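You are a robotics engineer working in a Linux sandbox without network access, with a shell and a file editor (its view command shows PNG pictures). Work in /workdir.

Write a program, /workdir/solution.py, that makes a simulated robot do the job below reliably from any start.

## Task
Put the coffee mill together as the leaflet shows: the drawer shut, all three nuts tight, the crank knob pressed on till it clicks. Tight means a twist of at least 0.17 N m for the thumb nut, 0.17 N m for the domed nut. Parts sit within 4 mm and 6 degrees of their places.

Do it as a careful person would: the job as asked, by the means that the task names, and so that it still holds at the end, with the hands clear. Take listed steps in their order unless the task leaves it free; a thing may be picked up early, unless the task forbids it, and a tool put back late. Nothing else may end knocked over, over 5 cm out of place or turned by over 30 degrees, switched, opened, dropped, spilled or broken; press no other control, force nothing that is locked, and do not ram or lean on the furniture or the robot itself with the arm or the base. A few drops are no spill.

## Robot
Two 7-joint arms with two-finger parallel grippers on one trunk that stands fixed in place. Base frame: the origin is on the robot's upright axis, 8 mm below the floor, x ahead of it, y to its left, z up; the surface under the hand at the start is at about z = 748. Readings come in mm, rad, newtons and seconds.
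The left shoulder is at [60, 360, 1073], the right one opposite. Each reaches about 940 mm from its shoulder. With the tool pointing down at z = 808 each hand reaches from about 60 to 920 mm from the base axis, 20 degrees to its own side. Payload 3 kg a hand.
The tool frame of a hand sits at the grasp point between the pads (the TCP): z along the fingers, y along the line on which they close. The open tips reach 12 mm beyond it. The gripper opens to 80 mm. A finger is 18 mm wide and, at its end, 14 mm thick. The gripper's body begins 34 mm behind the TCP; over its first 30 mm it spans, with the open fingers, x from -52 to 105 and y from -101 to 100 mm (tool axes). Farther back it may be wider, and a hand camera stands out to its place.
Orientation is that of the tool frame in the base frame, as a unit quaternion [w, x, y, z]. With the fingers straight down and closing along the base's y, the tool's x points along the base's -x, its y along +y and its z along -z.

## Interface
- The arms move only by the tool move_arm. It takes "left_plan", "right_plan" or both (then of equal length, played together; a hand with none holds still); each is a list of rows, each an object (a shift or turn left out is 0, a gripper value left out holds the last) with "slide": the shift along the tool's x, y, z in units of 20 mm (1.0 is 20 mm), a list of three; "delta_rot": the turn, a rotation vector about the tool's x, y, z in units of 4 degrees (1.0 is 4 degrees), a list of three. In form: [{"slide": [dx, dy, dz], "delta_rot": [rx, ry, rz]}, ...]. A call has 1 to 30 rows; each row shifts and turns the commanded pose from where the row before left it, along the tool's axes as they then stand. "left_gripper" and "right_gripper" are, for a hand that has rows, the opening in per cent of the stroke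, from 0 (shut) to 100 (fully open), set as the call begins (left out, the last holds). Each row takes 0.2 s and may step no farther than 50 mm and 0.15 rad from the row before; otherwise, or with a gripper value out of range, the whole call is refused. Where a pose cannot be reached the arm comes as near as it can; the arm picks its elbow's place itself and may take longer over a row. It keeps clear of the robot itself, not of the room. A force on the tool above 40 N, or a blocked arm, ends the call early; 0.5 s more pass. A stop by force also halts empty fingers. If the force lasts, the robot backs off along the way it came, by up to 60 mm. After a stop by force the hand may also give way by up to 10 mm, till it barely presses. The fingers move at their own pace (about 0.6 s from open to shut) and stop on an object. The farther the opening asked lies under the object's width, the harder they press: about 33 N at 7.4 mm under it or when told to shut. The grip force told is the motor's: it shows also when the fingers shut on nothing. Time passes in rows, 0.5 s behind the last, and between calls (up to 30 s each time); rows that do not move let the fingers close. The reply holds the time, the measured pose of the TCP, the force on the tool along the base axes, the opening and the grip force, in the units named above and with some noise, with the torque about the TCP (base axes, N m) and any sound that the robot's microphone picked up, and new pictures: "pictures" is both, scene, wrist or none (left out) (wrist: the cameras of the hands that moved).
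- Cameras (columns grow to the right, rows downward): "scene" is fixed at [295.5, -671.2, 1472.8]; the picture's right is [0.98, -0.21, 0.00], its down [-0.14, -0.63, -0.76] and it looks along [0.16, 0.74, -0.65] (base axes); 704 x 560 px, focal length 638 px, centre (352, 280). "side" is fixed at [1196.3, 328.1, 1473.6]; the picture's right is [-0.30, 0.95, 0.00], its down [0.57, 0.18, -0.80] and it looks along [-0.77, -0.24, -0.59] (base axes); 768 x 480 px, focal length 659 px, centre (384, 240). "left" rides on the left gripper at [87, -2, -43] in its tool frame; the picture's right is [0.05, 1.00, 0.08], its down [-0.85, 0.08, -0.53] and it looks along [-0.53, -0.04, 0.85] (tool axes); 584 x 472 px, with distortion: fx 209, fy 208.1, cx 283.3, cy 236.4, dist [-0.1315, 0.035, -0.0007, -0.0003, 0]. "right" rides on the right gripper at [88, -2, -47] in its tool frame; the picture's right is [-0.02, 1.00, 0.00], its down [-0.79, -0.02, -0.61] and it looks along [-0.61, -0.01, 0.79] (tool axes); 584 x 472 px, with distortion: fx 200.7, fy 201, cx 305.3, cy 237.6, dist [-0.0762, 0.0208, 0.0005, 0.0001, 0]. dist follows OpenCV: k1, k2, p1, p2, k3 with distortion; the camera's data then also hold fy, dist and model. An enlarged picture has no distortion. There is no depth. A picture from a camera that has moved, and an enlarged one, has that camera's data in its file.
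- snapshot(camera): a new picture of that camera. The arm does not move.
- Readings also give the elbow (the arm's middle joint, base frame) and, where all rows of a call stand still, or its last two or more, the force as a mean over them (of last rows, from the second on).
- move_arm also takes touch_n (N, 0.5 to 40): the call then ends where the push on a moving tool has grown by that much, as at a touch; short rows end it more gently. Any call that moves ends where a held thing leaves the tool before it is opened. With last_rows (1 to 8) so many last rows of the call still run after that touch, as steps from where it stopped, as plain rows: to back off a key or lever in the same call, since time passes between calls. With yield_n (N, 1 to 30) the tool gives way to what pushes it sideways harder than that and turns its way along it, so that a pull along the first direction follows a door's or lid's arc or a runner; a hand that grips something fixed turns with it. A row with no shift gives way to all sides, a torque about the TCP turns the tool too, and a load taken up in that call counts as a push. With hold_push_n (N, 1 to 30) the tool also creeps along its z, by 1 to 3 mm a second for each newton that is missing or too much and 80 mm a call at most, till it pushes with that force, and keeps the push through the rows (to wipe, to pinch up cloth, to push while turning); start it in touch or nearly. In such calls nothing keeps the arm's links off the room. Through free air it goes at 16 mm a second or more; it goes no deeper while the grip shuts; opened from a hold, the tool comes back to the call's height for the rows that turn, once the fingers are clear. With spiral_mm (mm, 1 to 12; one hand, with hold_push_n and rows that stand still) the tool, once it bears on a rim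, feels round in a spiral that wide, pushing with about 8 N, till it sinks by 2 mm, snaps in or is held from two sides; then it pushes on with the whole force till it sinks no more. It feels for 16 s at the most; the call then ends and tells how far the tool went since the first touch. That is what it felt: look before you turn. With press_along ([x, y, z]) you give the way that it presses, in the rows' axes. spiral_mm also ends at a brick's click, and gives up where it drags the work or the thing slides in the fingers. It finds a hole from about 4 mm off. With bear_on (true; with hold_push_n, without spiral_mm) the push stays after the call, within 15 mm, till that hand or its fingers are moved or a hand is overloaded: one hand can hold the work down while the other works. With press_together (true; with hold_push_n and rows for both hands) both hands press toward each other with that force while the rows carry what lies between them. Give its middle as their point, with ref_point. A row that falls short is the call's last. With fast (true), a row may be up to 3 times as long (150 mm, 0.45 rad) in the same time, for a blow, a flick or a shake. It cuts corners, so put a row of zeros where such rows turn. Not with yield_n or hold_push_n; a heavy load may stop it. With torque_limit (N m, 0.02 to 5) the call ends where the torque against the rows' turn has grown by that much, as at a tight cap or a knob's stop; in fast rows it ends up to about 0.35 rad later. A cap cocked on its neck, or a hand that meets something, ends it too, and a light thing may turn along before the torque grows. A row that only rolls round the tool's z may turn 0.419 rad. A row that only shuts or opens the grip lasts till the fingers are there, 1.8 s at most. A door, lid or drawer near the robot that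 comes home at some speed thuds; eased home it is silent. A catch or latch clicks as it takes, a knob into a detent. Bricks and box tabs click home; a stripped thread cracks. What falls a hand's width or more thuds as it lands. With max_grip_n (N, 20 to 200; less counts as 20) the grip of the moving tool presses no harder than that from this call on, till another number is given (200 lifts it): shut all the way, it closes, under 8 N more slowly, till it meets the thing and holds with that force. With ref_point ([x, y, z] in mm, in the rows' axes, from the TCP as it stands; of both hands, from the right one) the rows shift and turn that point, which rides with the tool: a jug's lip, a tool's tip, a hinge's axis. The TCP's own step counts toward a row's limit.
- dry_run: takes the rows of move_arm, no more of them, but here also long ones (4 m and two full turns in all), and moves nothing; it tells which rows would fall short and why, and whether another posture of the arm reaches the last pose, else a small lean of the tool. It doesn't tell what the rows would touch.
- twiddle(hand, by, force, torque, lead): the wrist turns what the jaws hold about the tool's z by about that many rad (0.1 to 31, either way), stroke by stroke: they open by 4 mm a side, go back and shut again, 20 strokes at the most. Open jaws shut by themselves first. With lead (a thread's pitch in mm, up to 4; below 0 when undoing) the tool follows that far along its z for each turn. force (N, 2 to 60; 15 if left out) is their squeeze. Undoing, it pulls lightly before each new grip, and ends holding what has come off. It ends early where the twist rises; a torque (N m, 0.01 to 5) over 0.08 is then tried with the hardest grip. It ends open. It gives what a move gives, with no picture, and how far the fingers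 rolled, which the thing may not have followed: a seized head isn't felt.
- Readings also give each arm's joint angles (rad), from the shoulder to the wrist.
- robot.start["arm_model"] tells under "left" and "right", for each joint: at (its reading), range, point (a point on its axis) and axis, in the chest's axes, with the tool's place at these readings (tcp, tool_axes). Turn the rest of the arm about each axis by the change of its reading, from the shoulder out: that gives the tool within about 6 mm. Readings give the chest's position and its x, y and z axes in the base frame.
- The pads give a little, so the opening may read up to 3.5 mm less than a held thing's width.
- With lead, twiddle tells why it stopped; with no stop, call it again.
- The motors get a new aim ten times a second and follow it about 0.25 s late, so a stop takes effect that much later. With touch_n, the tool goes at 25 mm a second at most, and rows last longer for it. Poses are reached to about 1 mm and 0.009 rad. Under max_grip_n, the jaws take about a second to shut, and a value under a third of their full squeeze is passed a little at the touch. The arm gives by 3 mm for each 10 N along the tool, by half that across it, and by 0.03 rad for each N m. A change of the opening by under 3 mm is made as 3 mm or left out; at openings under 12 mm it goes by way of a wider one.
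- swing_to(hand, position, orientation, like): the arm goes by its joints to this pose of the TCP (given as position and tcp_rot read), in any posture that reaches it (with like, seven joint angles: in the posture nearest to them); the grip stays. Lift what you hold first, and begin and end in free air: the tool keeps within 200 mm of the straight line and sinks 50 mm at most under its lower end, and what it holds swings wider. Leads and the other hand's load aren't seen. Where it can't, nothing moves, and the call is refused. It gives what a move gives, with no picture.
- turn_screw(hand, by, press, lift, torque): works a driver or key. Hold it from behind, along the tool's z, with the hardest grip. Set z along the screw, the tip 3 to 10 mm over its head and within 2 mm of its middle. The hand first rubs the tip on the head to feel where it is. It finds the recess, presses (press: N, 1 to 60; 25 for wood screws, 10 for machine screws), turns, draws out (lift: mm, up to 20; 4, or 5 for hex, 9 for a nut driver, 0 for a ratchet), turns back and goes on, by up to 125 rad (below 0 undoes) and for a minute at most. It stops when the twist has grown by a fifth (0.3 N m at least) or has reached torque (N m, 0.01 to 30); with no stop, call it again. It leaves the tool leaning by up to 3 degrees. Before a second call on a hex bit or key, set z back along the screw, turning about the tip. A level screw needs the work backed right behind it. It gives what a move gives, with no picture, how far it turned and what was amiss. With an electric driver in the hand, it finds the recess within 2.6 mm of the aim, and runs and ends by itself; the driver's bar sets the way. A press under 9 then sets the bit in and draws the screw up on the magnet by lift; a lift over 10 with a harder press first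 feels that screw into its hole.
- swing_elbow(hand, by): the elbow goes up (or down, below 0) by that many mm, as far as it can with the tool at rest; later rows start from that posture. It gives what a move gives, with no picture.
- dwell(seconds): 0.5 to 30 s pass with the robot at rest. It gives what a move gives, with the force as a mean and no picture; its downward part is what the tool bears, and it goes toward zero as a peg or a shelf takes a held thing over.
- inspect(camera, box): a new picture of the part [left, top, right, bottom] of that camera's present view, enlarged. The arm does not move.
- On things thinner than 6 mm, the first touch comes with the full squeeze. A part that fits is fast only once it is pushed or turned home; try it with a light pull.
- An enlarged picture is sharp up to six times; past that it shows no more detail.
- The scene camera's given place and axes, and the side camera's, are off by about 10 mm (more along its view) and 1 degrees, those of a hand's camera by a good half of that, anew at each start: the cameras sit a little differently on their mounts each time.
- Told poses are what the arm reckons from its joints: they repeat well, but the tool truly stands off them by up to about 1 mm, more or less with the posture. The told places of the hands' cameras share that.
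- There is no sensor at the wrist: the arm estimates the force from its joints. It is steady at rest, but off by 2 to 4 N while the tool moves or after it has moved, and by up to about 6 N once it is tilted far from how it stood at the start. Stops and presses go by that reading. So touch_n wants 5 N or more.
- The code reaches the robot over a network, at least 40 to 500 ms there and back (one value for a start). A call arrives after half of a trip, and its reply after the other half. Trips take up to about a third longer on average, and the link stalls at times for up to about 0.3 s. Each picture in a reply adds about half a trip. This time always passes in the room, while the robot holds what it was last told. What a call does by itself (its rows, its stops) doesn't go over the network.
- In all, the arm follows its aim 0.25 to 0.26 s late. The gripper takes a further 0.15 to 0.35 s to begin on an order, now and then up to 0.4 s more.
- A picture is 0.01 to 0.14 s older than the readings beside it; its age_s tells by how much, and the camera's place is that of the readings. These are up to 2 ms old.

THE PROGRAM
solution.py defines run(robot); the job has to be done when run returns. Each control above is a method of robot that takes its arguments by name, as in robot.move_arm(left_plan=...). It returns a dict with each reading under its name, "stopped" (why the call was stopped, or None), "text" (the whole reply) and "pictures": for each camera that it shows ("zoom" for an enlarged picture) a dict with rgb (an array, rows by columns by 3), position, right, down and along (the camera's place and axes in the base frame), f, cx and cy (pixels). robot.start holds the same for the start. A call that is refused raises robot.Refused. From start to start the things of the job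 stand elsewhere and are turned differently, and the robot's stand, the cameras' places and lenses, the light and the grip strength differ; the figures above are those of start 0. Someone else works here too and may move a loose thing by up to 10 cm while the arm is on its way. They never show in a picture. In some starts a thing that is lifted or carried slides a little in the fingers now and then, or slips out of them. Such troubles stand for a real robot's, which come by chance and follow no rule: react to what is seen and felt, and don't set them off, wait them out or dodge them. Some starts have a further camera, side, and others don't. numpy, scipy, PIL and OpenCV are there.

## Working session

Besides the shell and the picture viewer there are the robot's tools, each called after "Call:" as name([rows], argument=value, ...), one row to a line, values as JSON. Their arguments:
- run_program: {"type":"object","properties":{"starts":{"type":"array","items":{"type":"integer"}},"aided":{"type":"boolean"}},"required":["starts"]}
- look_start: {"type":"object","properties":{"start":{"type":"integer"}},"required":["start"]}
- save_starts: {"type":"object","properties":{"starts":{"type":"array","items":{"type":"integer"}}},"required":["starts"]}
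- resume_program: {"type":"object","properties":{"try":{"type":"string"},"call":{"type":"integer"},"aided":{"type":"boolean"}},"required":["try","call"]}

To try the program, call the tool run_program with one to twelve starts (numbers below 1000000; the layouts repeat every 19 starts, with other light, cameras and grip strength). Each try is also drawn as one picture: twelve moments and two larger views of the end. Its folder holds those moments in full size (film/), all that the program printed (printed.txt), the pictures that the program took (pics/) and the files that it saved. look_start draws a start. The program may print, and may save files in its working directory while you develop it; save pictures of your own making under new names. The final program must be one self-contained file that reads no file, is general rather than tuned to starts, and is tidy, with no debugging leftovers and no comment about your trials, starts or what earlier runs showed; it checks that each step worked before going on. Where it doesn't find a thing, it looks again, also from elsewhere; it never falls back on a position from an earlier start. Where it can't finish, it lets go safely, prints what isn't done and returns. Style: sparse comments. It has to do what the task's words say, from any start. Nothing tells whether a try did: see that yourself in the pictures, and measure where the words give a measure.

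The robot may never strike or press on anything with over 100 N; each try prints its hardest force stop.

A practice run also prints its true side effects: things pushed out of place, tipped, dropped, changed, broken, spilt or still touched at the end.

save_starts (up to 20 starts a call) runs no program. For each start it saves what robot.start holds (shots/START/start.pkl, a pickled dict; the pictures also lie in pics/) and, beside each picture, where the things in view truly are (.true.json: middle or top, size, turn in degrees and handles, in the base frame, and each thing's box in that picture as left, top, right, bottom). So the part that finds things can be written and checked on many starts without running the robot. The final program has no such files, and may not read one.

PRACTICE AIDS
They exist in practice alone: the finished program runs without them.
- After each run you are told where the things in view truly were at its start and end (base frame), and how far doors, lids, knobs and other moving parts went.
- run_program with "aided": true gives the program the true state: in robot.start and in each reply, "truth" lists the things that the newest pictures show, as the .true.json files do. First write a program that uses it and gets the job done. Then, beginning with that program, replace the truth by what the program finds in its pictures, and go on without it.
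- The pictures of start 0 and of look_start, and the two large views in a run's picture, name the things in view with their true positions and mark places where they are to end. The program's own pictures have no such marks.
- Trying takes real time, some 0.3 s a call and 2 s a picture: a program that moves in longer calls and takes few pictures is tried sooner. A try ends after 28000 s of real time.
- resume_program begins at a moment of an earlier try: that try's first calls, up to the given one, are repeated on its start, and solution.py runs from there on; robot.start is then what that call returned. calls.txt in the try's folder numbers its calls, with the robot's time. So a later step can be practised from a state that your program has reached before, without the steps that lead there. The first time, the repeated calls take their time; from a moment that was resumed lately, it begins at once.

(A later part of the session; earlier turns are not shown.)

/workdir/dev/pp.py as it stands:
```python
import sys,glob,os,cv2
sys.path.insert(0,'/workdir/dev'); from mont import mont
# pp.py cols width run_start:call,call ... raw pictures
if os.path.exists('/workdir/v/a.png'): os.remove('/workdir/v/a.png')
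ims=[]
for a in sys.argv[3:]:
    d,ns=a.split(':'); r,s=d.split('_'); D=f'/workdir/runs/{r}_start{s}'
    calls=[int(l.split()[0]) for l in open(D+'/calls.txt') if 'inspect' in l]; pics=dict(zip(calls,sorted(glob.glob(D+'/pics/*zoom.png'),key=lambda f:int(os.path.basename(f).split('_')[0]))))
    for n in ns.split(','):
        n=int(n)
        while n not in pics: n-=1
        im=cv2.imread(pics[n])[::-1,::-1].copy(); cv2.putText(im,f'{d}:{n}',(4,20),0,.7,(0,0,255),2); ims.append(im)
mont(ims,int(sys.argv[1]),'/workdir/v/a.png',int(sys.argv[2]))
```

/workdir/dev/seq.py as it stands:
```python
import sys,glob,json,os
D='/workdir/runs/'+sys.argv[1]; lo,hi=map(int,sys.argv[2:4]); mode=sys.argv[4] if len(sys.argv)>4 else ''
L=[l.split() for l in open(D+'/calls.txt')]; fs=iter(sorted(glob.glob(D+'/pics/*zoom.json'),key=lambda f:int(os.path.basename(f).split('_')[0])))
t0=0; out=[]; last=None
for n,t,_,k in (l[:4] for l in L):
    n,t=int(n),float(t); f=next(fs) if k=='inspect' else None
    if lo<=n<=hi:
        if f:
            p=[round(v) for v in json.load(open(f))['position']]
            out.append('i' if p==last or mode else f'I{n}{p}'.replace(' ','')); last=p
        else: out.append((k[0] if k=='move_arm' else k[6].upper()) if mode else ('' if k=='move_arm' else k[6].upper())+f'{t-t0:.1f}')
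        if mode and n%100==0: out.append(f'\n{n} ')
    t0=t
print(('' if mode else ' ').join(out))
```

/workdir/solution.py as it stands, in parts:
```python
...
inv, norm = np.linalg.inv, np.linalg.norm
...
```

Call:
run_program(starts=[174,175,176,177,178,179,180,181,182,183,184,185])

```text
start 174: the program ran to its end; ended at 1743 s after 917 calls; force stops 0; side effects: none; picture: runs/071_start174/film.png
truly, at the start (base frame, mm): mill case middle [460.0, 325.0, 813.0], turned -102.0 degrees; grounds drawer middle [272.0, 669.0, 756.0], turned 169.0 degrees; burr ring middle [613.0, 344.0, 749.0], turned -152.0 degrees; burr spindle middle [615.0, 576.0, 802.0], turned 170.0 degrees; bean hopper middle [345.0, 489.0, 756.0], turned 49.0 degrees; bridge bar middle [607.0, 143.0, 750.0], turned -83.0 degrees; half lid middle [423.0, -77.0, 745.0], turned 4.0 degrees; half lid middle [552.0, -156.0, 745.0], turned -99.0 degrees; spacer sleeve middle [733.0, 41.0, 739.0], turned -136.0 degrees; setting ring middle [486.0, 189.0, 737.0], turned 119.0 degrees; crank arm middle [327.0, 319.0, 745.0], turned 60.0 degrees; thumb nut middle [639.0, -32.0, 739.0], turned -95.0 degrees; thumb nut middle [678.0, 218.0, 739.0], turned 165.0 degrees; domed nut middle [357.0, 69.0, 742.0], turned 177.0 degrees; crank knob middle [550.0, 0.0, 747.0], turned -4.0 degrees; parts rest middle [581.0, 140.0, 739.0], turned -83.0 degrees
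truly, at the end (base frame, mm): mill case middle [483.0, 368.0, 813.0], turned -26.0 degrees; grounds drawer middle [474.0, 349.0, 767.0], turned -26.0 degrees; burr ring middle [483.0, 368.0, 823.0], turned -42.0 degrees; burr spindle middle [483.0, 368.0, 856.0], turned 149.0 degrees; bean hopper middle [484.0, 368.0, 851.0], turned 37.0 degrees; bridge bar middle [483.0, 368.0, 879.0], turned -26.0 degrees; half lid middle [497.0, 396.0, 880.0], turned -27.0 degrees; half lid middle [470.0, 340.0, 880.0], turned 154.0 degrees; spacer sleeve middle [483.0, 368.0, 889.0], turned -124.0 degrees; setting ring middle [483.0, 369.0, 900.0], turned -120.0 degrees; crank arm middle [520.0, 351.0, 916.0], turned -26.0 degrees; thumb nut middle [430.0, 395.0, 889.0], turned 12.0 degrees; thumb nut middle [535.0, 342.0, 889.0], turned -147.0 degrees; domed nut middle [483.0, 368.0, 924.0], turned 94.0 degrees; crank knob middle [560.0, 331.0, 931.0], turned 124.0 degrees
the left arm stopped: the held thing left the tool; trying again
The mill is put together.

start 175: the program ran to its end; ended at 1847 s after 851 calls; force stops 0; side effects: none; picture: runs/071_start175/film.png
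truly, at the start (base frame, mm): mill case middle [639.0, 319.0, 833.0], turned 3.0 degrees; grounds drawer middle [431.0, 212.0, 773.0], turned -33.0 degrees; burr ring middle [585.0, 566.0, 766.0], turned 1.0 degrees; burr spindle middle [595.0, 179.0, 822.0], turned -92.0 degrees; bean hopper middle [397.0, 615.0, 774.0], turned -15.0 degrees; bridge bar middle [661.0, 88.0, 767.0], turned -71.0 degrees; half lid middle [584.0, -120.0, 761.0], turned 4.0 degrees; half lid middle [424.0, -195.0, 761.0], turned 142.0 degrees; spacer sleeve middle [478.0, 350.0, 756.0], turned 138.0 degrees; setting ring middle [749.0, 91.0, 753.0], turned -89.0 degrees; crank arm middle [523.0, 82.0, 762.0], turned 155.0 degrees; thumb nut middle [346.0, 179.0, 756.0], turned -133.0 degrees; thumb nut middle [445.0, 64.0, 756.0], turned 39.0 degrees; domed nut middle [321.0, 341.0, 759.0], turned 61.0 degrees; crank knob middle [526.0, -6.0, 764.0], turned 50.0 degrees; spindle holder middle [541.0, 479.0, 761.0], turned -99.0 degrees
truly, at the end (base frame, mm): mill case middle [655.0, 320.0, 833.0], turned -86.0 degrees; grounds drawer middle [632.0, 319.0, 785.0], turned -86.0 degrees; burr ring middle [655.0, 319.0, 843.0], turned -27.0 degrees; burr spindle middle [655.0, 320.0, 878.0], turned -90.0 degrees; bean hopper middle [655.0, 320.0, 873.0], turned -37.0 degrees; bridge bar middle [655.0, 320.0, 902.0], turned -86.0 degrees; half lid middle [623.0, 317.0, 904.0], turned 94.0 degrees; half lid middle [687.0, 322.0, 904.0], turned -86.0 degrees; spacer sleeve middle [655.0, 320.0, 913.0], turned 129.0 degrees; setting ring middle [655.0, 320.0, 924.0], turned 2.0 degrees; crank arm middle [659.0, 277.0, 941.0], turned -84.0 degrees; thumb nut middle [650.0, 381.0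, 913.0], turned -29.0 degrees; thumb nut middle [659.0, 259.0, 913.0], turned 144.0 degrees; domed nut middle [655.0, 320.0, 949.0], turned 32.0 degrees; crank knob middle [663.0, 231.0, 957.0], turned 166.0 degrees; spindle holder middle [541.0, 479.0, 761.0], turned -99.0 degrees
the domed nut is not where it was; trying again
The mill is put together.

start 176: the program ran to its end; ended at 1623 s after 849 calls; force stops 0; side effects: none; picture: runs/071_start176/film.png
truly, at the start (base frame, mm): mill case middle [557.0, 62.0, 819.0], turned 22.0 degrees; grounds drawer middle [466.0, 265.0, 759.0], turned -46.0 degrees; burr ring middle [485.0, 464.0, 752.0], turned 44.0 degrees; burr spindle middle [643.0, 383.0, 808.0], turned -39.0 degrees; bean hopper middle [624.0, 503.0, 759.0], turned -94.0 degrees; bridge bar middle [633.0, -176.0, 752.0], turned -96.0 degrees; half lid middle [390.0, -334.0, 747.0], turned -109.0 degrees; half lid middle [540.0, -349.0, 747.0], turned 69.0 degrees; spacer sleeve middle [400.0, -28.0, 742.0], turned -178.0 degrees; setting ring middle [506.0, -96.0, 739.0], turned 6.0 degrees; crank arm middle [766.0, 61.0, 748.0], turned -64.0 degrees; thumb nut middle [568.0, -56.0, 742.0], turned -109.0 degrees; thumb nut middle [407.0, 122.0, 742.0], turned -41.0 degrees; domed nut middle [666.0, -374.0, 745.0], turned 118.0 degrees; crank knob middle [766.0, -33.0, 749.0], turned 119.0 degrees; parts rest middle [607.0, -173.0, 741.0], turned -96.0 degrees
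truly, at the end (base frame, mm): mill case middle [559.0, 119.0, 819.0], turned 36.0 degrees; grounds drawer middle [571.0, 100.0, 771.0], turned 36.0 degrees; burr ring middle [559.0, 119.0, 829.0], turned -24.0 degrees; burr spindle middle [559.0, 119.0, 864.0], turned -59.0 degrees; bean hopper middle [559.0, 119.0, 859.0], turned -134.0 degrees; bridge bar middle [559.0, 119.0, 888.0], turned -145.0 degrees; half lid middle [540.0, 145.0, 890.0], turned 35.0 degrees; half lid middle [578.0, 93.0, 890.0], turned -144.0 degrees; spacer sleeve middle [559.0, 119.0, 899.0], turned -179.0 degrees; setting ring middle [559.0, 119.0, 911.0], turned 32.0 degrees; crank arm middle [594.0, 145.0, 927.0], turned 36.0 degrees; thumb nut middle [609.0, 155.0, 899.0], turned 4.0 degrees; thumb nut middle [509.0, 83.0, 899.0], turned -5.0 degrees; domed nut middle [559.0, 119.0, 936.0], turned -169.0 degrees; crank knob middle [632.0, 172.0, 943.0], turned 118.0 degrees
the lid is not where it was; trying again
The mill is put together.

start 177: the program ran to its end; ended at 1721 s after 915 calls; force stops 0; side effects: none; picture: runs/071_start177/film.png
truly, at the start (base frame, mm): mill case middle [712.0, 102.0, 817.0], turned 135.0 degrees; grounds drawer middle [402.0, 289.0, 757.0], turned -70.0 degrees; burr ring middle [465.0, 106.0, 750.0], turned -66.0 degrees; burr spindle middle [562.0, 164.0, 806.0], turned 44.0 degrees; bean hopper middle [439.0, 489.0, 757.0], turned 162.0 degrees; bridge bar middle [604.0, -101.0, 751.0], turned -62.0 degrees; half lid middle [453.0, -297.0, 745.0], turned -71.0 degrees; half lid middle [659.0, -322.0, 745.0], turned -120.0 degrees; spacer sleeve middle [730.0, -106.0, 740.0], turned 41.0 degrees;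 setting ring middle [516.0, 46.0, 737.0], turned 119.0 degrees; crank arm middle [504.0, 7.0, 751.0], turned -109.0 degrees; thumb nut middle [844.0, -130.0, 740.0], turned 33.0 degrees; thumb nut middle [532.0, 257.0, 740.0], turned 77.0 degrees; domed nut middle [825.0, -35.0, 743.0], turned 143.0 degrees; crank knob middle [403.0, -35.0, 747.0], turned 128.0 degrees; spindle holder middle [651.0, 266.0, 745.0], turned -77.0 degrees
truly, at the end (base frame, mm): mill case middle [650.0, 81.0, 817.0], turned 30.0 degrees; grounds drawer middle [660.0, 62.0, 769.0], turned 30.0 degrees; burr ring middle [649.0, 81.0, 827.0], turned -91.0 degrees; burr spindle middle [649.0, 81.0, 862.0], turned 25.0 degrees; bean hopper middle [649.0, 81.0, 857.0], turned 147.0 degrees; bridge bar middle [649.0, 81.0, 886.0], turned -150.0 degrees; half lid middle [634.0, 109.0, 888.0], turned 29.0 degrees; half lid middle [665.0, 54.0, 888.0], turned -151.0 degrees; spacer sleeve middle [649.0, 81.0, 896.0], turned 75.0 degrees; setting ring middle [649.0, 81.0, 908.0], turned 28.0 degrees; crank arm middle [686.0, 103.0, 925.0], turned 30.0 degrees; thumb nut middle [703.0, 111.0, 896.0], turned -145.0 degrees; thumb nut middle [596.0, 51.0, 896.0], turned 129.0 degrees; domed nut middle [649.0, 81.0, 933.0], turned 145.0 degrees; crank knob middle [726.0, 126.0, 941.0], turned 120.0 degrees
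the ring is not where it was; trying again
the left arm stopped: the held thing left the tool; trying again
the right arm stopped: the held thing left the tool; trying again
the setting ring lies otherwise than it seemed to; trying again
The mill is put together.

start 178: the program ran to its end; ended at 1630 s after 929 calls; force stops 0; side effects: none; picture: runs/071_start178/film.png
truly, at the start (base frame, mm): mill case middle [615.0, 68.0, 816.0], turned 161.0 degrees; grounds drawer middle [403.0, 169.0, 759.0], turned 65.0 degrees; burr ring middle [730.0, 357.0, 752.0], turned -26.0 degrees; burr spindle middle [648.0, 384.0, 805.0], turned 67.0 degrees; bean hopper middle [366.0, 326.0, 759.0], turned -172.0 degrees; bridge bar middle [645.0, -126.0, 753.0], turned -94.0 degrees; half lid middle [615.0, -312.0, 748.0], turned -156.0 degrees; half lid middle [526.0, -354.0, 748.0], turned -109.0 degrees; spacer sleeve middle [341.0, -16.0, 742.0], turned 109.0 degrees; setting ring middle [437.0, -51.0, 740.0], turned -75.0 degrees; crank arm middle [354.0, -338.0, 748.0], turned 123.0 degrees; thumb nut middle [714.0, -188.0, 742.0], turned 5.0 degrees; thumb nut middle [381.0, -327.0, 742.0], turned 94.0 degrees; domed nut middle [526.0, 133.0, 745.0], turned 178.0 degrees; crank knob middle [443.0, -225.0, 750.0], turned -95.0 degrees; spindle holder middle [564.0, 234.0, 747.0], turned -126.0 degrees
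truly, at the end (base frame, mm): mill case middle [677.0, 68.0, 816.0], turned -82.0 degrees; grounds drawer middle [656.0, 64.0, 770.0], turned -82.0 degrees; burr ring middle [677.0, 68.0, 826.0], turned -37.0 degrees; burr spindle middle [677.0, 67.0, 859.0], turned 5.0 degrees; bean hopper middle [677.0, 67.0, 854.0], turned 149.0 degrees; bridge bar middle [678.0, 67.0, 882.0], turned -82.0 degrees; half lid middle [708.0, 71.0, 883.0], turned -82.0 degrees; half lid middle [646.0, 63.0, 883.0], turned 99.0 degrees; spacer sleeve middle [678.0, 67.0, 892.0], turned 164.0 degrees; setting ring middle [678.0, 67.0, 903.0], turned 6.0 degrees; crank arm middle [685.0, 26.0, 919.0], turned -81.0 degrees; thumb nut middle [685.0, 10.0, 892.0], turned 118.0 degrees; thumb nut middle [669.0, 126.0, 892.0], turned -160.0 degrees; domed nut middle [678.0, 66.0, 927.0], turned -73.0 degrees; crank knob middle [692.0, -18.0, 933.0], turned -139.0 degrees
the left arm stopped: the held thing left the tool; trying again
the crank is not in its place; trying again
the left arm stopped: the held thing left the tool; trying again
The mill is put together.

start 179: the program ran to its end; ended at 1470 s after 815 calls; force stops 0; side effects: none; picture: runs/071_start179/film.png
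truly, at the start (base frame, mm): mill case middle [712.0, 65.0, 814.0], turned 97.0 degrees; grounds drawer middle [416.0, 50.0, 756.0], turned 7.0 degrees; burr ring middle [609.0, 284.0, 748.0], turned 140.0 degrees; burr spindle middle [388.0, 272.0, 803.0], turned 132.0 degrees; bean hopper middle [497.0, 243.0, 756.0], turned 43.0 degrees; bridge bar middle [728.0, -148.0, 750.0], turned -73.0 degrees; half lid middle [705.0, -371.0, 744.0], turned -11.0 degrees; half lid middle [892.0, -157.0, 744.0], turned -33.0 degrees; spacer sleeve middle [597.0, -222.0, 739.0], turned 23.0 degrees; setting ring middle [834.0, -345.0, 736.0], turned -91.0 degrees; crank arm middle [562.0, -394.0, 745.0], turned -155.0 degrees; thumb nut middle [590.0, -138.0, 739.0], turned 133.0 degrees; thumb nut middle [631.0, -42.0, 739.0], turned 71.0 degrees; domed nut middle [500.0, -347.0, 742.0], turned -131.0 degrees; crank knob middle [474.0, -195.0, 746.0], turned 175.0 degrees; spindle holder middle [646.0, 207.0, 744.0], turned -76.0 degrees
truly, at the end (base frame, mm): mill case middle [635.0, 47.0, 814.0], turned -39.0 degrees; grounds drawer middle [621.0, 30.0, 767.0], turned -39.0 degrees; burr ring middle [636.0, 46.0, 824.0], turned 113.0 degrees; burr spindle middle [635.0, 47.0, 858.0], turned 46.0 degrees; bean hopper middle [636.0, 46.0, 852.0], turned 2.0 degrees; bridge bar middle [635.0, 47.0, 881.0], turned -39.0 degrees; half lid middle [615.0, 22.0, 883.0], turned 141.0 degrees; half lid middle [655.0, 71.0, 883.0], turned -39.0 degrees; spacer sleeve middle [635.0, 46.0, 891.0], turned 44.0 degrees; setting ring middle [635.0, 47.0, 902.0], turned -42.0 degrees; crank arm middle [668.0, 20.0, 919.0], turned -39.0 degrees; thumb nut middle [681.0, 9.0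, 891.0], turned -43.0 degrees; thumb nut middle [589.0, 85.0, 891.0], turned -72.0 degrees; domed nut middle [635.0, 47.0, 927.0], turned -179.0 degrees; crank knob middle [703.0, -8.0, 934.0], turned -116.0 degrees
the thumb nut is not where it was; trying again
The mill is put together.

start 180: the program ran to its end; ended at 1940 s after 1151 calls; force stops 0; side effects: none; picture: runs/071_start180/film.png
truly, at the start (base frame, mm): 
truly, at the end (base frame, mm): mill case middle [639.0, -15.0, 833.0], turned -137.0 degrees; grounds drawer middle [624.0, 1.0, 785.0], turned -137.0 degrees; burr ring middle [639.0, -15.0, 842.0], turned 163.0 degrees; burr spindle middle [639.0, -15.0, 876.0], turned 129.0 degrees; bean hopper middle [639.0, -15.0, 871.0], turned 48.0 degrees; bridge bar middle [639.0, -15.0, 900.0], turned 43.0 degrees; half lid middle [661.0, -39.0, 901.0], turned -137.0 degrees; half lid middle [617.0, 9.0, 901.0], turned 43.0 degrees; spacer sleeve middle [639.0, -15.0, 910.0], turned 89.0 degrees; setting ring middle [639.0, -15.0, 922.0], turned -139.0 degrees; crank arm middle [609.0, -45.0, 938.0], turned -136.0 degrees; thumb nut middle [683.0, 26.0, 910.0], turned -125.0 degrees; thumb nut middle [595.0, -56.0, 910.0], turned -25.0 degrees; domed nut middle [639.0, -15.0, 946.0], turned -131.0 degrees; crank knob middle [577.0, -76.0, 954.0], turned -108.0 degrees
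the bridge did not go in; trying again
the bridge did not go in; trying again
the bridge did not go in; trying again
The mill is put together.

start 181: the program ran to its end; ended at 1298 s after 764 calls; force stops 0; side effects: none; picture: runs/071_start181/film.png
truly, at the start (base frame, mm): 
truly, at the end (base frame, mm): mill case middle [611.0, 307.0, 818.0], turned -96.0 degrees; grounds drawer middle [591.0, 309.0, 773.0], turned -96.0 degrees; burr ring middle [612.0, 307.0, 828.0], turned -54.0 degrees; burr spindle middle [612.0, 307.0, 860.0], turned -101.0 degrees; bean hopper middle [612.0, 307.0, 855.0], turned -138.0 degrees; bridge bar middle [612.0, 307.0, 882.0], turned -96.0 degrees; half lid middle [643.0, 303.0, 884.0], turned -96.0 degrees; half lid middle [582.0, 310.0, 884.0], turned 84.0 degrees; spacer sleeve middle [611.0, 307.0, 892.0], turned 169.0 degrees; setting ring middle [612.0, 307.0, 903.0], turned -9.0 degrees; crank arm middle [608.0, 267.0, 919.0], turned -95.0 degrees; thumb nut middle [605.0, 250.0, 892.0], turned 36.0 degrees; thumb nut middle [618.0, 364.0, 892.0], turned -125.0 degrees; domed nut middle [612.0, 307.0, 927.0], turned -166.0 degrees; crank knob middle [605.0, 224.0, 934.0], turned 127.0 degrees
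The mill is put together.

start 182: the program ran to its end; ended at 1717 s after 885 calls; force stops 0; side effects: none; picture: runs/071_start182/film.png
truly, at the start (base frame, mm): mill case middle [608.0, 129.0, 822.0], turned -65.0 degrees; grounds drawer middle [617.0, 444.0, 762.0], turned -167.0 degrees; burr ring middle [779.0, 169.0, 755.0], turned 173.0 degrees; burr spindle middle [803.0, 331.0, 811.0], turned -14.0 degrees; bean hopper middle [580.0, 277.0, 762.0], turned 74.0 degrees; bridge bar middle [664.0, -121.0, 755.0], turned 63.0 degrees; half lid middle [451.0, -315.0, 750.0], turned 177.0 degrees; half lid middle [730.0, -341.0, 750.0], turned -19.0 degrees; spacer sleeve middle [553.0, -106.0, 745.0], turned -16.0 degrees; setting ring middle [772.0, -113.0, 742.0], turned -87.0 degrees; crank arm middle [780.0, 12.0, 751.0], turned -4.0 degrees; thumb nut middle [750.0, 72.0, 745.0], turned 150.0 degrees; thumb nut middle [525.0, -47.0, 745.0], turned 87.0 degrees; domed nut middle [526.0, -206.0, 747.0], turned -96.0 degrees; crank knob middle [471.0, -77.0, 752.0], turned -126.0 degrees; parts rest middle [660.0, -114.0, 744.0], turned -91.0 degrees
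truly, at the end (base frame, mm): mill case middle [608.0, 129.0, 822.0], turned -65.0 degrees; grounds drawer middle [588.0, 120.0, 774.0], turned -65.0 degrees; burr ring middle [609.0, 128.0, 832.0], turned -164.0 degrees; burr spindle middle [608.0, 129.0, 867.0], turned -71.0 degrees; bean hopper middle [608.0, 128.0, 862.0], turned 81.0 degrees; bridge bar middle [609.0, 128.0, 891.0], turned 115.0 degrees; half lid middle [580.0, 115.0, 893.0], turned 115.0 degrees; half lid middle [639.0, 142.0, 893.0], turned -65.0 degrees; spacer sleeve middle [608.0, 128.0, 902.0], turned -59.0 degrees; setting ring middle [609.0, 129.0, 913.0], turned -69.0 degrees; crank arm middle [627.0, 89.0, 930.0], turned -65.0 degrees; thumb nut middle [582.0, 185.0, 901.0], turned -166.0 degrees; thumb nut middle [634.0, 73.0, 901.0], turned 113.0 degrees; domed nut middle [608.0, 128.0, 938.0], turned 110.0 degrees; crank knob middle [646.0, 47.0, 946.0], turned -137.0 degrees
the left arm stopped: the held thing left the tool; trying again
The mill is put together.

start 183: the program ran to its end; ended at 1831 s after 833 calls; force stops 0; side effects: none; picture: runs/071_start183/film.png
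truly, at the start (base frame, mm): mill case middle [550.0, 185.0, 831.0], turned -87.0 degrees; grounds drawer middle [542.0, 532.0, 773.0], turned -9.0 degrees; burr ring middle [514.0, 414.0, 766.0], turned -89.0 degrees; burr spindle middle [682.0, 266.0, 820.0], turned -83.0 degrees; bean hopper middle [374.0, 242.0, 773.0], turned -25.0 degrees; bridge bar middle [620.0, -31.0, 767.0], turned -116.0 degrees; half lid middle [317.0, -182.0, 762.0], turned 162.0 degrees; half lid middle [462.0, -164.0, 762.0], turned -114.0 degrees; spacer sleeve middle [657.0, 95.0, 756.0], turned -15.0 degrees; setting ring middle [724.0, -166.0, 753.0], turned 10.0 degrees; crank arm middle [623.0, -166.0, 762.0], turned -55.0 degrees; thumb nut middle [374.0, -31.0, 756.0], turned 74.0 degrees; thumb nut middle [441.0, 94.0, 756.0], turned 145.0 degrees; domed nut middle [318.0, 77.0, 759.0], turned 68.0 degrees; crank knob middle [431.0, -2.0, 764.0], turned -79.0 degrees; spindle holder middle [596.0, 384.0, 761.0], turned 78.0 degrees
truly, at the end (base frame, mm): mill case middle [550.0, 186.0, 831.0], turned -88.0 degrees; grounds drawer middle [528.0, 186.0, 785.0], turned -88.0 degrees; burr ring middle [550.0, 185.0, 841.0], turned -102.0 degrees; burr spindle middle [549.0, 186.0, 874.0], turned -87.0 degrees; bean hopper middle [550.0, 186.0, 869.0], turned -55.0 degrees; bridge bar middle [549.0, 186.0, 897.0], turned -88.0 degrees; half lid middle [518.0, 185.0, 899.0], turned 92.0 degrees; half lid middle [581.0, 187.0, 899.0], turned -88.0 degrees; spacer sleeve middle [549.0, 186.0, 908.0], turned -60.0 degrees; setting ring middle [550.0, 186.0, 919.0], turned 4.0 degrees; crank arm middle [552.0, 144.0, 935.0], turned -87.0 degrees; thumb nut middle [552.0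, 126.0, 908.0], turned -57.0 degrees; thumb nut middle [548.0, 245.0, 908.0], turned 41.0 degrees; domed nut middle [549.0, 186.0, 943.0], turned -144.0 degrees; crank knob middle [554.0, 100.0, 951.0], turned -76.0 degrees; spindle holder middle [596.0, 384.0, 761.0], turned 78.0 degrees
The mill is put together.

start 184: the program ran to its end; ended at 1652 s after 945 calls; force stops 0; side effects: none; picture: runs/071_start184/film.png
truly, at the start (base frame, mm): 
truly, at the end (base frame, mm): mill case middle [712.0, 345.0, 823.0], turned -178.0 degrees; grounds drawer middle [711.0, 366.0, 777.0], turned -178.0 degrees; burr ring middle [712.0, 345.0, 832.0], turned 34.0 degrees; burr spindle middle [712.0, 345.0, 865.0], turned -2.0 degrees; bean hopper middle [712.0, 345.0, 860.0], turned 14.0 degrees; bridge bar middle [712.0, 345.0, 888.0], turned 2.0 degrees; half lid middle [714.0, 315.0, 890.0], turned -178.0 degrees; half lid middle [711.0, 377.0, 890.0], turned 2.0 degrees; spacer sleeve middle [712.0, 345.0, 898.0], turned -87.0 degrees; setting ring middle [712.0, 345.0, 909.0], turned -180.0 degrees; crank arm middle [671.0, 343.0, 925.0], turned -177.0 degrees; thumb nut middle [654.0, 343.0, 898.0], turned -115.0 degrees; thumb nut middle [771.0, 347.0, 898.0], turned -98.0 degrees; domed nut middle [712.0, 345.0, 933.0], turned 133.0 degrees; crank knob middle [628.0, 340.0, 940.0], turned -133.0 degrees
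the bridge did not go in; trying again
The mill is put together.

start 185: the program ran to its end; ended at 1575 s after 870 calls; force stops 0; side effects: none; picture: runs/071_start185/film.png
truly, at the start (base frame, mm): mill case middle [628.0, 105.0, 817.0], turned 39.0 degrees; grounds drawer middle [555.0, 347.0, 757.0], turned -12.0 degrees; burr ring middle [696.0, 363.0, 750.0], turned 96.0 degrees; burr spindle middle [380.0, 267.0, 806.0], turned -179.0 degrees; bean hopper middle [457.0, 124.0, 757.0], turned -93.0 degrees; bridge bar middle [682.0, -81.0, 750.0], turned -89.0 degrees; half lid middle [539.0, -244.0, 745.0], turned 164.0 degrees; half lid middle [877.0, -125.0, 745.0], turned -41.0 degrees; spacer sleeve middle [803.0, -31.0, 740.0], turned 61.0 degrees; setting ring middle [455.0, -18.0, 737.0], turned -144.0 degrees; crank arm middle [520.0, -103.0, 746.0], turned 102.0 degrees; thumb nut middle [442.0, -122.0, 740.0], turned 23.0 degrees; thumb nut middle [726.0, -237.0, 740.0], turned 69.0 degrees; domed nut middle [643.0, -333.0, 743.0], turned 55.0 degrees; crank knob middle [777.0, -336.0, 747.0], turned 62.0 degrees; spindle holder middle [679.0, 278.0, 745.0], turned -84.0 degrees
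truly, at the end (base frame, mm): mill case middle [614.0, 107.0, 817.0], turned -80.0 degrees; grounds drawer middle [593.0, 102.0, 769.0], turned -80.0 degrees; burr ring middle [614.0, 106.0, 827.0], turned 88.0 degrees; burr spindle middle [614.0, 107.0, 862.0], turned -174.0 degrees; bean hopper middle [614.0, 107.0, 857.0], turned -80.0 degrees; bridge bar middle [614.0, 107.0, 886.0], turned -80.0 degrees; half lid middle [647.0, 113.0, 888.0], turned -79.0 degrees; half lid middle [583.0, 101.0, 888.0], turned 100.0 degrees; spacer sleeve middle [614.0, 107.0, 896.0], turned 79.0 degrees; setting ring middle [615.0, 107.0, 908.0], turned -173.0 degrees; crank arm middle [623.0, 65.0, 925.0], turned -78.0 degrees; thumb nut middle [603.0, 167.0, 896.0], turned -82.0 degrees; thumb nut middle [625.0, 46.0, 896.0], turned 5.0 degrees; domed nut middle [614.0, 107.0, 933.0], turned -162.0 degrees; crank knob middle [632.0, 20.0, 941.0], turned -83.0 degrees
The mill is put together.
```

```bash
cd /workdir && cat > /tmp/m.py <<'E'
import numpy as np
N='case drawer ring spindle hopper bridge lid lid sleeve setring crank tnut tnut dnut knob'.split()
D={
174:'483 368 813 -26;474 349 767 -26;483 368 823 -42;483 368 856 149;484 368 851 37;483 368 879 -26;497 396 880 -27;470 340 880 154;483 368 889 -124;483 369 900 -120;520 351 916 -26;430 395 889 12;535 342 889 -147;483 368 924 94;560 331 931 124',
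175:'655 320 833 -86;632 319 785 -86;655 319 843 -27;655 320 878 -90;655 320 873 -37;655 320 902 -86;623 317 904 94;687 322 904 -86;655 320 913 129;655 320 924 2;659 277 941 -84;650 381 913 -29;659 259 913 144;655 320 949 32;663 231 957 166',
176:'559 119 819 36;571 100 771 36;559 119 829 -24;559 119 864 -59;559 119 859 -134;559 119 888 -145;540 145 890 35;578 93 890 -144;559 119 899 -179;559 119 911 32;594 145 927 36;609 155 899 4;509 83 899 -5;559 119 936 -169;632 172 943 118',
177:'650 81 817 30;660 62 769 30;649 81 827 -91;649 81 862 25;649 81 857 147;649 81 886 -150;634 109 888 29;665 54 888 -151;649 81 896 75;649 81 908 28;686 103 925 30;703 111 896 -145;596 51 896 129;649 81 933 145;726 126 941 120',
178:'677 68 816 -82;656 64 770 -82;677 68 826 -37;677 67 859 5;677 67 854 149;678 67 882 -82;708 71 883 -82;646 63 883 99;678 67 892 164;678 67 903 6;685 26 919 -81;685 10 892 118;669 126 892 -160;678 66 927 -73;692 -18 933 -139',
179:'635 47 814 -39;621 30 767 -39;636 46 824 113;635 47 858 46;636 46 852 2;635 47 881 -39;615 22 883 141;655 71 883 -39;635 46 891 44;635 47 902 -42;668 20 919 -39;681 9 891 -43;589 85 891 -72;635 47 927 -179;703 -8 934 -116',
180:'639 -15 833 -137;624 1 785 -137;639 -15 842 163;639 -15 876 129;639 -15 871 48;639 -15 900 43;661 -39 901 -137;617 9 901 43;639 -15 910 89;639 -15 922 -139;609 -45 938 -136;683 26 910 -125;595 -56 910 -25;639 -15 946 -131;577 -76 954 -108',
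181:'611 307 818 -96;591 309 773 -96;612 307 828 -54;612 307 860 -101;612 307 855 -138;612 307 882 -96;643 303 884 -96;582 310 884 84;611 307 892 169;612 307 903 -9;608 267 919 -95;605 250 892 36;618 364 892 -125;612 307 927 -166;605 224 934 127',
182:'608 129 822 -65;588 120 774 -65;609 128 832 -164;608 129 867 -71;608 128 862 81;609 128 891 115;580 115 893 115;639 142 893 -65;608 128 902 -59;609 129 913 -69;627 89 930 -65;582 185 901 -166;634 73 901 113;608 128 938 110;646 47 946 -137',
183:'550 186 831 -88;528 186 785 -88;550 185 841 -102;549 186 874 -87;550 186 869 -55;549 186 897 -88;518 185 899 92;581 187 899 -88;549 186 908 -60;550 186 919 4;552 144 935 -87;552 126 908 -57;548 245 908 41;549 186 943 -144;554 100 951 -76',
184:'712 345 823 -178;711 366 777 -178;712 345 832 34;712 345 865 -2;712 345 860 14;712 345 888 2;714 315 890 -178;711 377 890 2;712 345 898 -87;712 345 909 -180;671 343 925 -177;654 343 898 -115;771 347 898 -98;712 345 933 133;628 340 940 -133',
185:'614 107 817 -80;593 102 769 -80;614 106 827 88;614 107 862 -174;614 107 857 -80;614 107 886 -80;647 113 888 -79;583 101 888 100;614 107 896 79;615 107 908 -173;623 65 925 -78;603 167 896 -82;625 46 896 5;614 107 933 -162;632 20 941 -83'}
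w=lambda a,p:(a+p/2)%p-p/2
R=[]
for s,t in D.items():
    A=np.array([r.split() for r in t.split(';')],float); a=np.radians(A[0,3])
    P=(A[:,:3]-A[0,:3])@np.array([[np.cos(a),-np.sin(a),0],[np.sin(a),np.cos(a),0],[0,0,1]])
    k=np.linalg.norm(P[11]-P[12])/119
    P[6:8,1]=abs(P[6:8,1]); P[11:13,0]=abs(P[11:13,0]); R.append(P/k)
    print(s,round(k,3),'drawer',(P[1]/k).round(1),'knob',(P[14]/k).round(1),'nut z',(P[11:14,2]/k).round(1),'yaw off: bridge',w(A[5,3]-A[0,3],180),'lids',w(A[6:8,3]-A[0,3],180),'crank',w(A[10,3]-A[0,3],360),'spindle',w(A[3,3]-A[0,3],90),'setring',w(A[9,3]-A[0,3],90))
R=np.array(R); M=np.median(R,0)
for n,m,d in zip(N,M,np.linalg.norm(R-M,axis=2).max(0)): print(n,m.round(1),round(d,1))
E
python3 /tmp/m.py; cmp solution.py /tmp/final_3.py && cmp solution.py runs/071_start174/solution.py && echo same
```

```text
174 0.988 drawer [  0.2 -21.3 -46.5] knob [ 86.4   0.5 119.4] nut z [ 76.9  76.9 112.3] yaw off: bridge 0.0 lids [-1.  0.] crank 0.0 spindle -5.0 setring -4.0
175 1.028 drawer [ -0.6 -22.4 -46.7] knob [ 86.9   1.7 120.6] nut z [ 77.8  77.8 112.8] yaw off: bridge 0.0 lids [0. 0.] crank 2.0 spindle -4.0 setring -2.0
176 1.035 drawer [ -1.4 -21.7 -46.4] knob [ 87.1  -0.  119.8] nut z [ 77.3  77.3 113. ] yaw off: bridge -1.0 lids [-1.  0.] crank 0.0 spindle -5.0 setring -4.0
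177 1.031 drawer [ -0.8 -20.8 -46.6] knob [ 85.7   0.9 120.3] nut z [ 76.6  76.6 112.5] yaw off: bridge 0.0 lids [-1. -1.] crank 0.0 spindle -5.0 setring -2.0
178 0.984 drawer [  1.1 -21.7 -46.7] knob [ 88.7   2.9 118.9] nut z [ 77.2  77.2 112.8] yaw off: bridge 0.0 lids [0. 1.] crank 1.0 spindle -3.0 setring -2.0
179 1.003 drawer [ -0.2 -22.  -46.9] knob [8.720e+01 1.000e-01 1.197e+02] nut z [ 76.8  76.8 112.7] yaw off: bridge 0.0 lids [0. 0.] crank 0.0 spindle -5.0 setring -3.0
180 1.011 drawer [  0.1 -21.7 -47.5] knob [ 86.    2.3 119.7] nut z [ 76.2  76.2 111.8] yaw off: bridge 0.0 lids [0. 0.] crank 1.0 spindle -4.0 setring -2.0
181 0.964 drawer [  0.1 -20.8 -46.7] knob [ 86.3   2.8 120.3] nut z [ 76.7  76.7 113. ] yaw off: bridge 0.0 lids [0. 0.] crank 1.0 spindle -5.0 setring -3.0
182 1.038 drawer [ -0.3 -21.1 -46.3] knob [ 87.1  -0.2 119.5] nut z [ 76.1  76.1 111.8] yaw off: bridge 0.0 lids [0. 0.] crank 0.0 spindle -6.0 setring -4.0
183 1.001 drawer [ -0.8 -22.  -46. ] knob [ 86.    1.  119.9] nut z [ 77.   77.  111.9] yaw off: bridge 0.0 lids [0. 0.] crank 1.0 spindle 1.0 setring 2.0
184 0.984 drawer [  0.3 -21.4 -46.8] knob [ 85.5   2.1 118.9] nut z [ 76.2  76.2 111.8] yaw off: bridge 0.0 lids [0. 0.] crank 1.0 spindle -4.0 setring -2.0
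185 1.033 drawer [  1.2 -20.9 -46.4] knob [ 85.9   2.5 120. ] nut z [ 76.4  76.4 112.2] yaw off: bridge 0.0 lids [1. 0.] crank 2.0 spindle -4.0 setring -3.0
case [0. 0. 0.] 0.0
drawer [ -0.1 -21.5 -46.6] 1.5
ring [0.  0.  9.7] 1.4
spindle [ 0.   0.  43.5] 1.1
hopper [ 0.   0.  38.5] 1.5
bridge [ 0.   0.  66.7] 1.5
lid [ 0.2 31.6 68.4] 1.8
lid [ 0.2 31.2 68.4] 1.6
sleeve [ 0.   0.  76.8] 1.5
setring [ 0.   0.2 88.1] 1.4
crank [ 42.    1.  104.4] 1.9
tnut [59.5 -0.1 76.8] 1.4
tnut [59.5  0.1 76.8] 1.1
dnut [  0.    0.  112.4] 2.3
knob [ 86.3   1.4 119.7] 2.9
same
```

View /workdir/runs/071_start178/film.png

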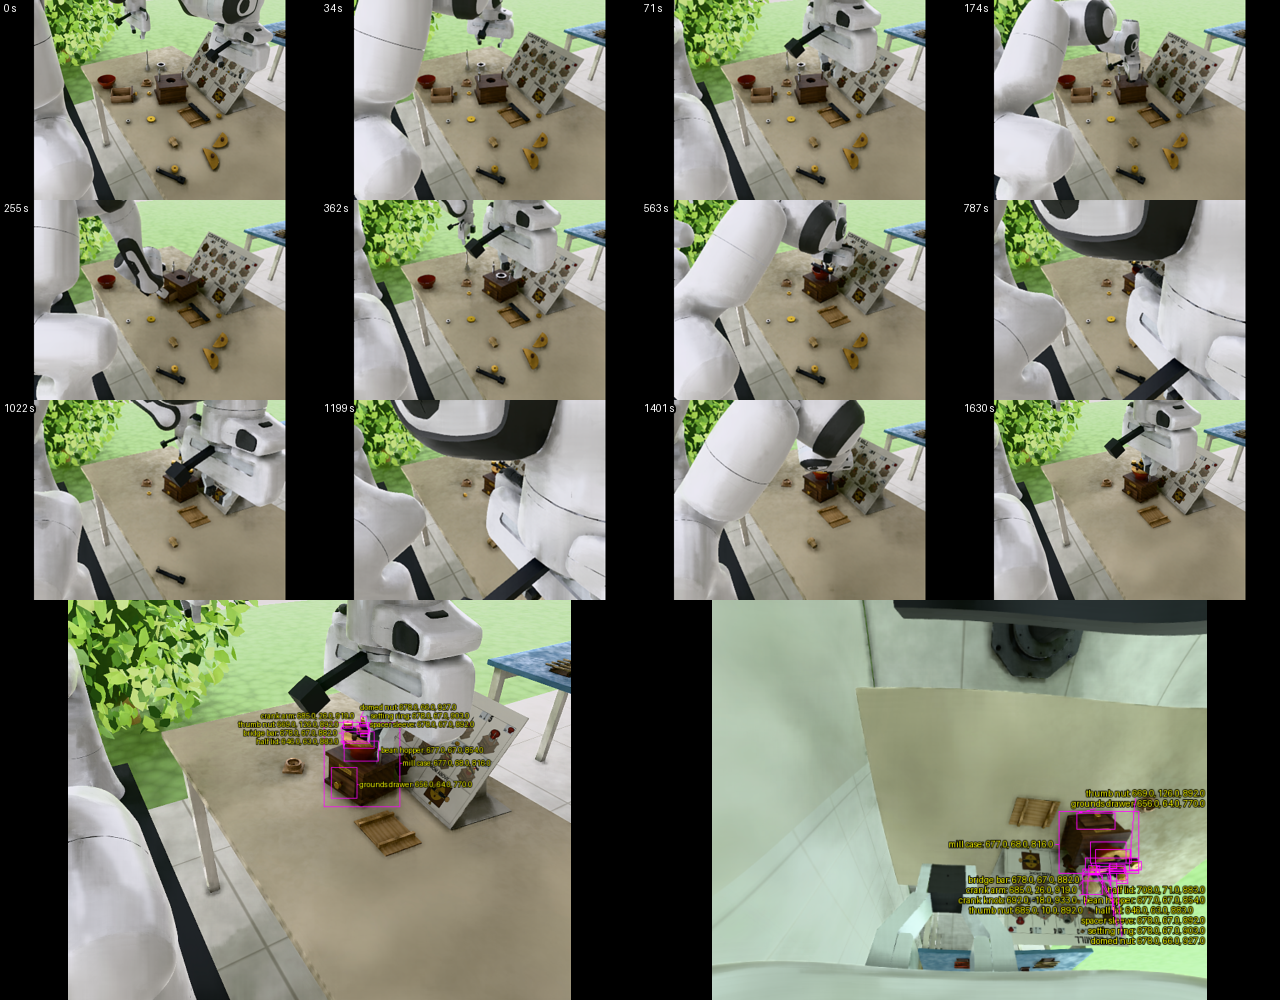

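```bash
cd /workdir && cp -r src /tmp/src_071; python3 dev/seq.py 071_start180 225 420 | fold -w 220; grep -n "SPINDLE_SHOULDER\|STUD_SHOULDER" src/c_parts.py; sed -n '/def part_meshes/,/def leaflet_meshes/p' src/c_parts.py | grep -n -A4 "'spindle'\|'bridge'"
```

```text
2.5 1.9 1.8 I228[581,-73,1004] 1.6 I230[581,-73,1059] i 5.4 2.0 2.6 I235[402,455,905] 1.9 I237[403,455,845] 1.1 3.6 1.1 1.0 1.4 1.8 6.8 3.4 E0.9 I247[578,77,1010] i i 2.2 I251[580,78,936] i 1.7 3.3 1.4 1.8 I257[587,98,94
4] 1.7 I259[587,98,999] i 3.3 T1.6 3.8 I264[662,-307,893] 2.1 I266[662,-306,833] 1.1 2.7 1.0 1.3 1.9 5.8 I273[565,-54,1064] i i 1.9 I277[564,-54,1014] I278[565,-54,1014] 2.9 1.0 1.0 5.7 2.0 2.0 1.8 I286[581,-72,977] 1.5 
1.0 1.0 2.0 2.0 2.0 1.8 I294[581,-73,976] 1.4 1.0 1.9 2.0 2.0 1.8 I301[581,-72,978] 1.5 1.9 2.0 2.0 1.8 I307[581,-73,977] 1.5 1.0 1.9 2.0 2.0 1.9 I314[580,-72,977] 1.5 1.0 1.0 2.0 2.0 2.0 1.8 I322[580,-73,978] 1.5 1.0 1.
0 2.1 2.0 2.0 1.8 I330[580,-71,977] 1.4 1.0 1.0 1.8 2.0 2.0 1.8 I338[580,-72,977] 1.5 1.0 1.0 1.8 2.0 2.0 1.8 I346[580,-73,976] 1.4 1.9 2.0 2.0 1.9 I352[580,-73,977] 1.4 1.9 2.0 2.0 1.8 I358[580,-72,978] 1.5 1.0 1.0 1.9 
2.0 2.0 1.8 I366[580,-72,976] 4.0 1.0 1.0 2.4 3.0 1.5 I373[563,-53,1064] i i 1.8 I377[564,-54,1013] I378[564,-54,1014] 2.9 5.7 2.0 2.0 1.8 I384[581,-72,978] 1.5 1.0 1.0 1.9 2.0 2.1 1.7 I392[581,-73,977] 1.5 1.0 1.0 2.0 2
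.0 2.0 1.8 I400[580,-73,978] 1.5 1.0 1.0 1.9 2.2 2.0 1.8 I408[580,-72,978] 1.5 1.0 1.0 1.9 2.0 2.0 1.8 I416[581,-72,978] 1.5 1.0 1.0 1.9
6:STUD_X, STUD_SHOULDER, STUD_TOP = 59.1, 143.4, 162.0
7:SPINDLE_SHOULDER = 110.6
31:    stud = lathe((5.24, CASE_TOP), (5.24, STUD_SHOULDER), (2.85, STUD_SHOULDER), (2.85, 160.5), (1.9, STUD_TOP), n=20)
48:        'spindle': lathe((2.4, 0), (2.4, 7.3), (15.3, 7.3), (15.3, 13.5), (6.5, 41.3), (4.73, 41.3), (4.73, SPINDLE_SHOULDER), n=24)
49:        + block(-3.15, 3.15, -3.15, 3.15, SPINDLE_SHOULDER, 128.6) + lathe((2.83, 128.6), (2.83, 138.5), (1.85, 140), n=20),
124:    Fitting('bridge', shift(z=STUD_SHOULDER), 50.5, release=8.0, play=1.0, host='spindle'),
10:        'spindle': lathe((2.4, 0), (2.4, 7.3), (15.3, 7.3), (15.3, 13.5), (6.5, 41.3), (4.73, 41.3), (4.73, SPINDLE_SHOULDER), n=24)
11-        + block(-3.15, 3.15, -3.15, 3.15, SPINDLE_SHOULDER, 128.6) + lathe((2.83, 128.6), (2.83, 138.5), (1.85, 140), n=20),
12-        'hopper': lathe((30.47, 0.5), (30.47, 13.5), (49.5, 38.45), (49.5, 47.5), (46.6, 47.5), (46.6, 39.5),
13-                        (25.86, 11.2), (27.2, 10.6), (27.2, 0.5), closed=True, n=60),
14:        'bridge': block(-70.45, 70.45, -10.4, 10.4, 0, 7.25) + lathe((5.2, -0.02), (5.2, 7.27), n=24)
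15-        + hole.moved(shift(STUD_X)) + hole.moved(shift(-STUD_X)),
16-        'thumb nut': lathe((7.5, 0), (7.5, 2.9), (11.8, 2.9), (11.8, 12), (9.5, 12.65), (4, 12.65), (3.2, 11.88))
17-        + lathe((3.2, 11), (3.2, 11.9)),
18-        'lid': loft([segment(45.55, 12.35, 0), segment(45.55, 12.35, 6.05)])
```

```bash
cd /workdir && python3 dev/pp.py 4 400 071_180:277,278,286,294,301,322,346,366,384,400,416,392
```

```text
(no output)
```

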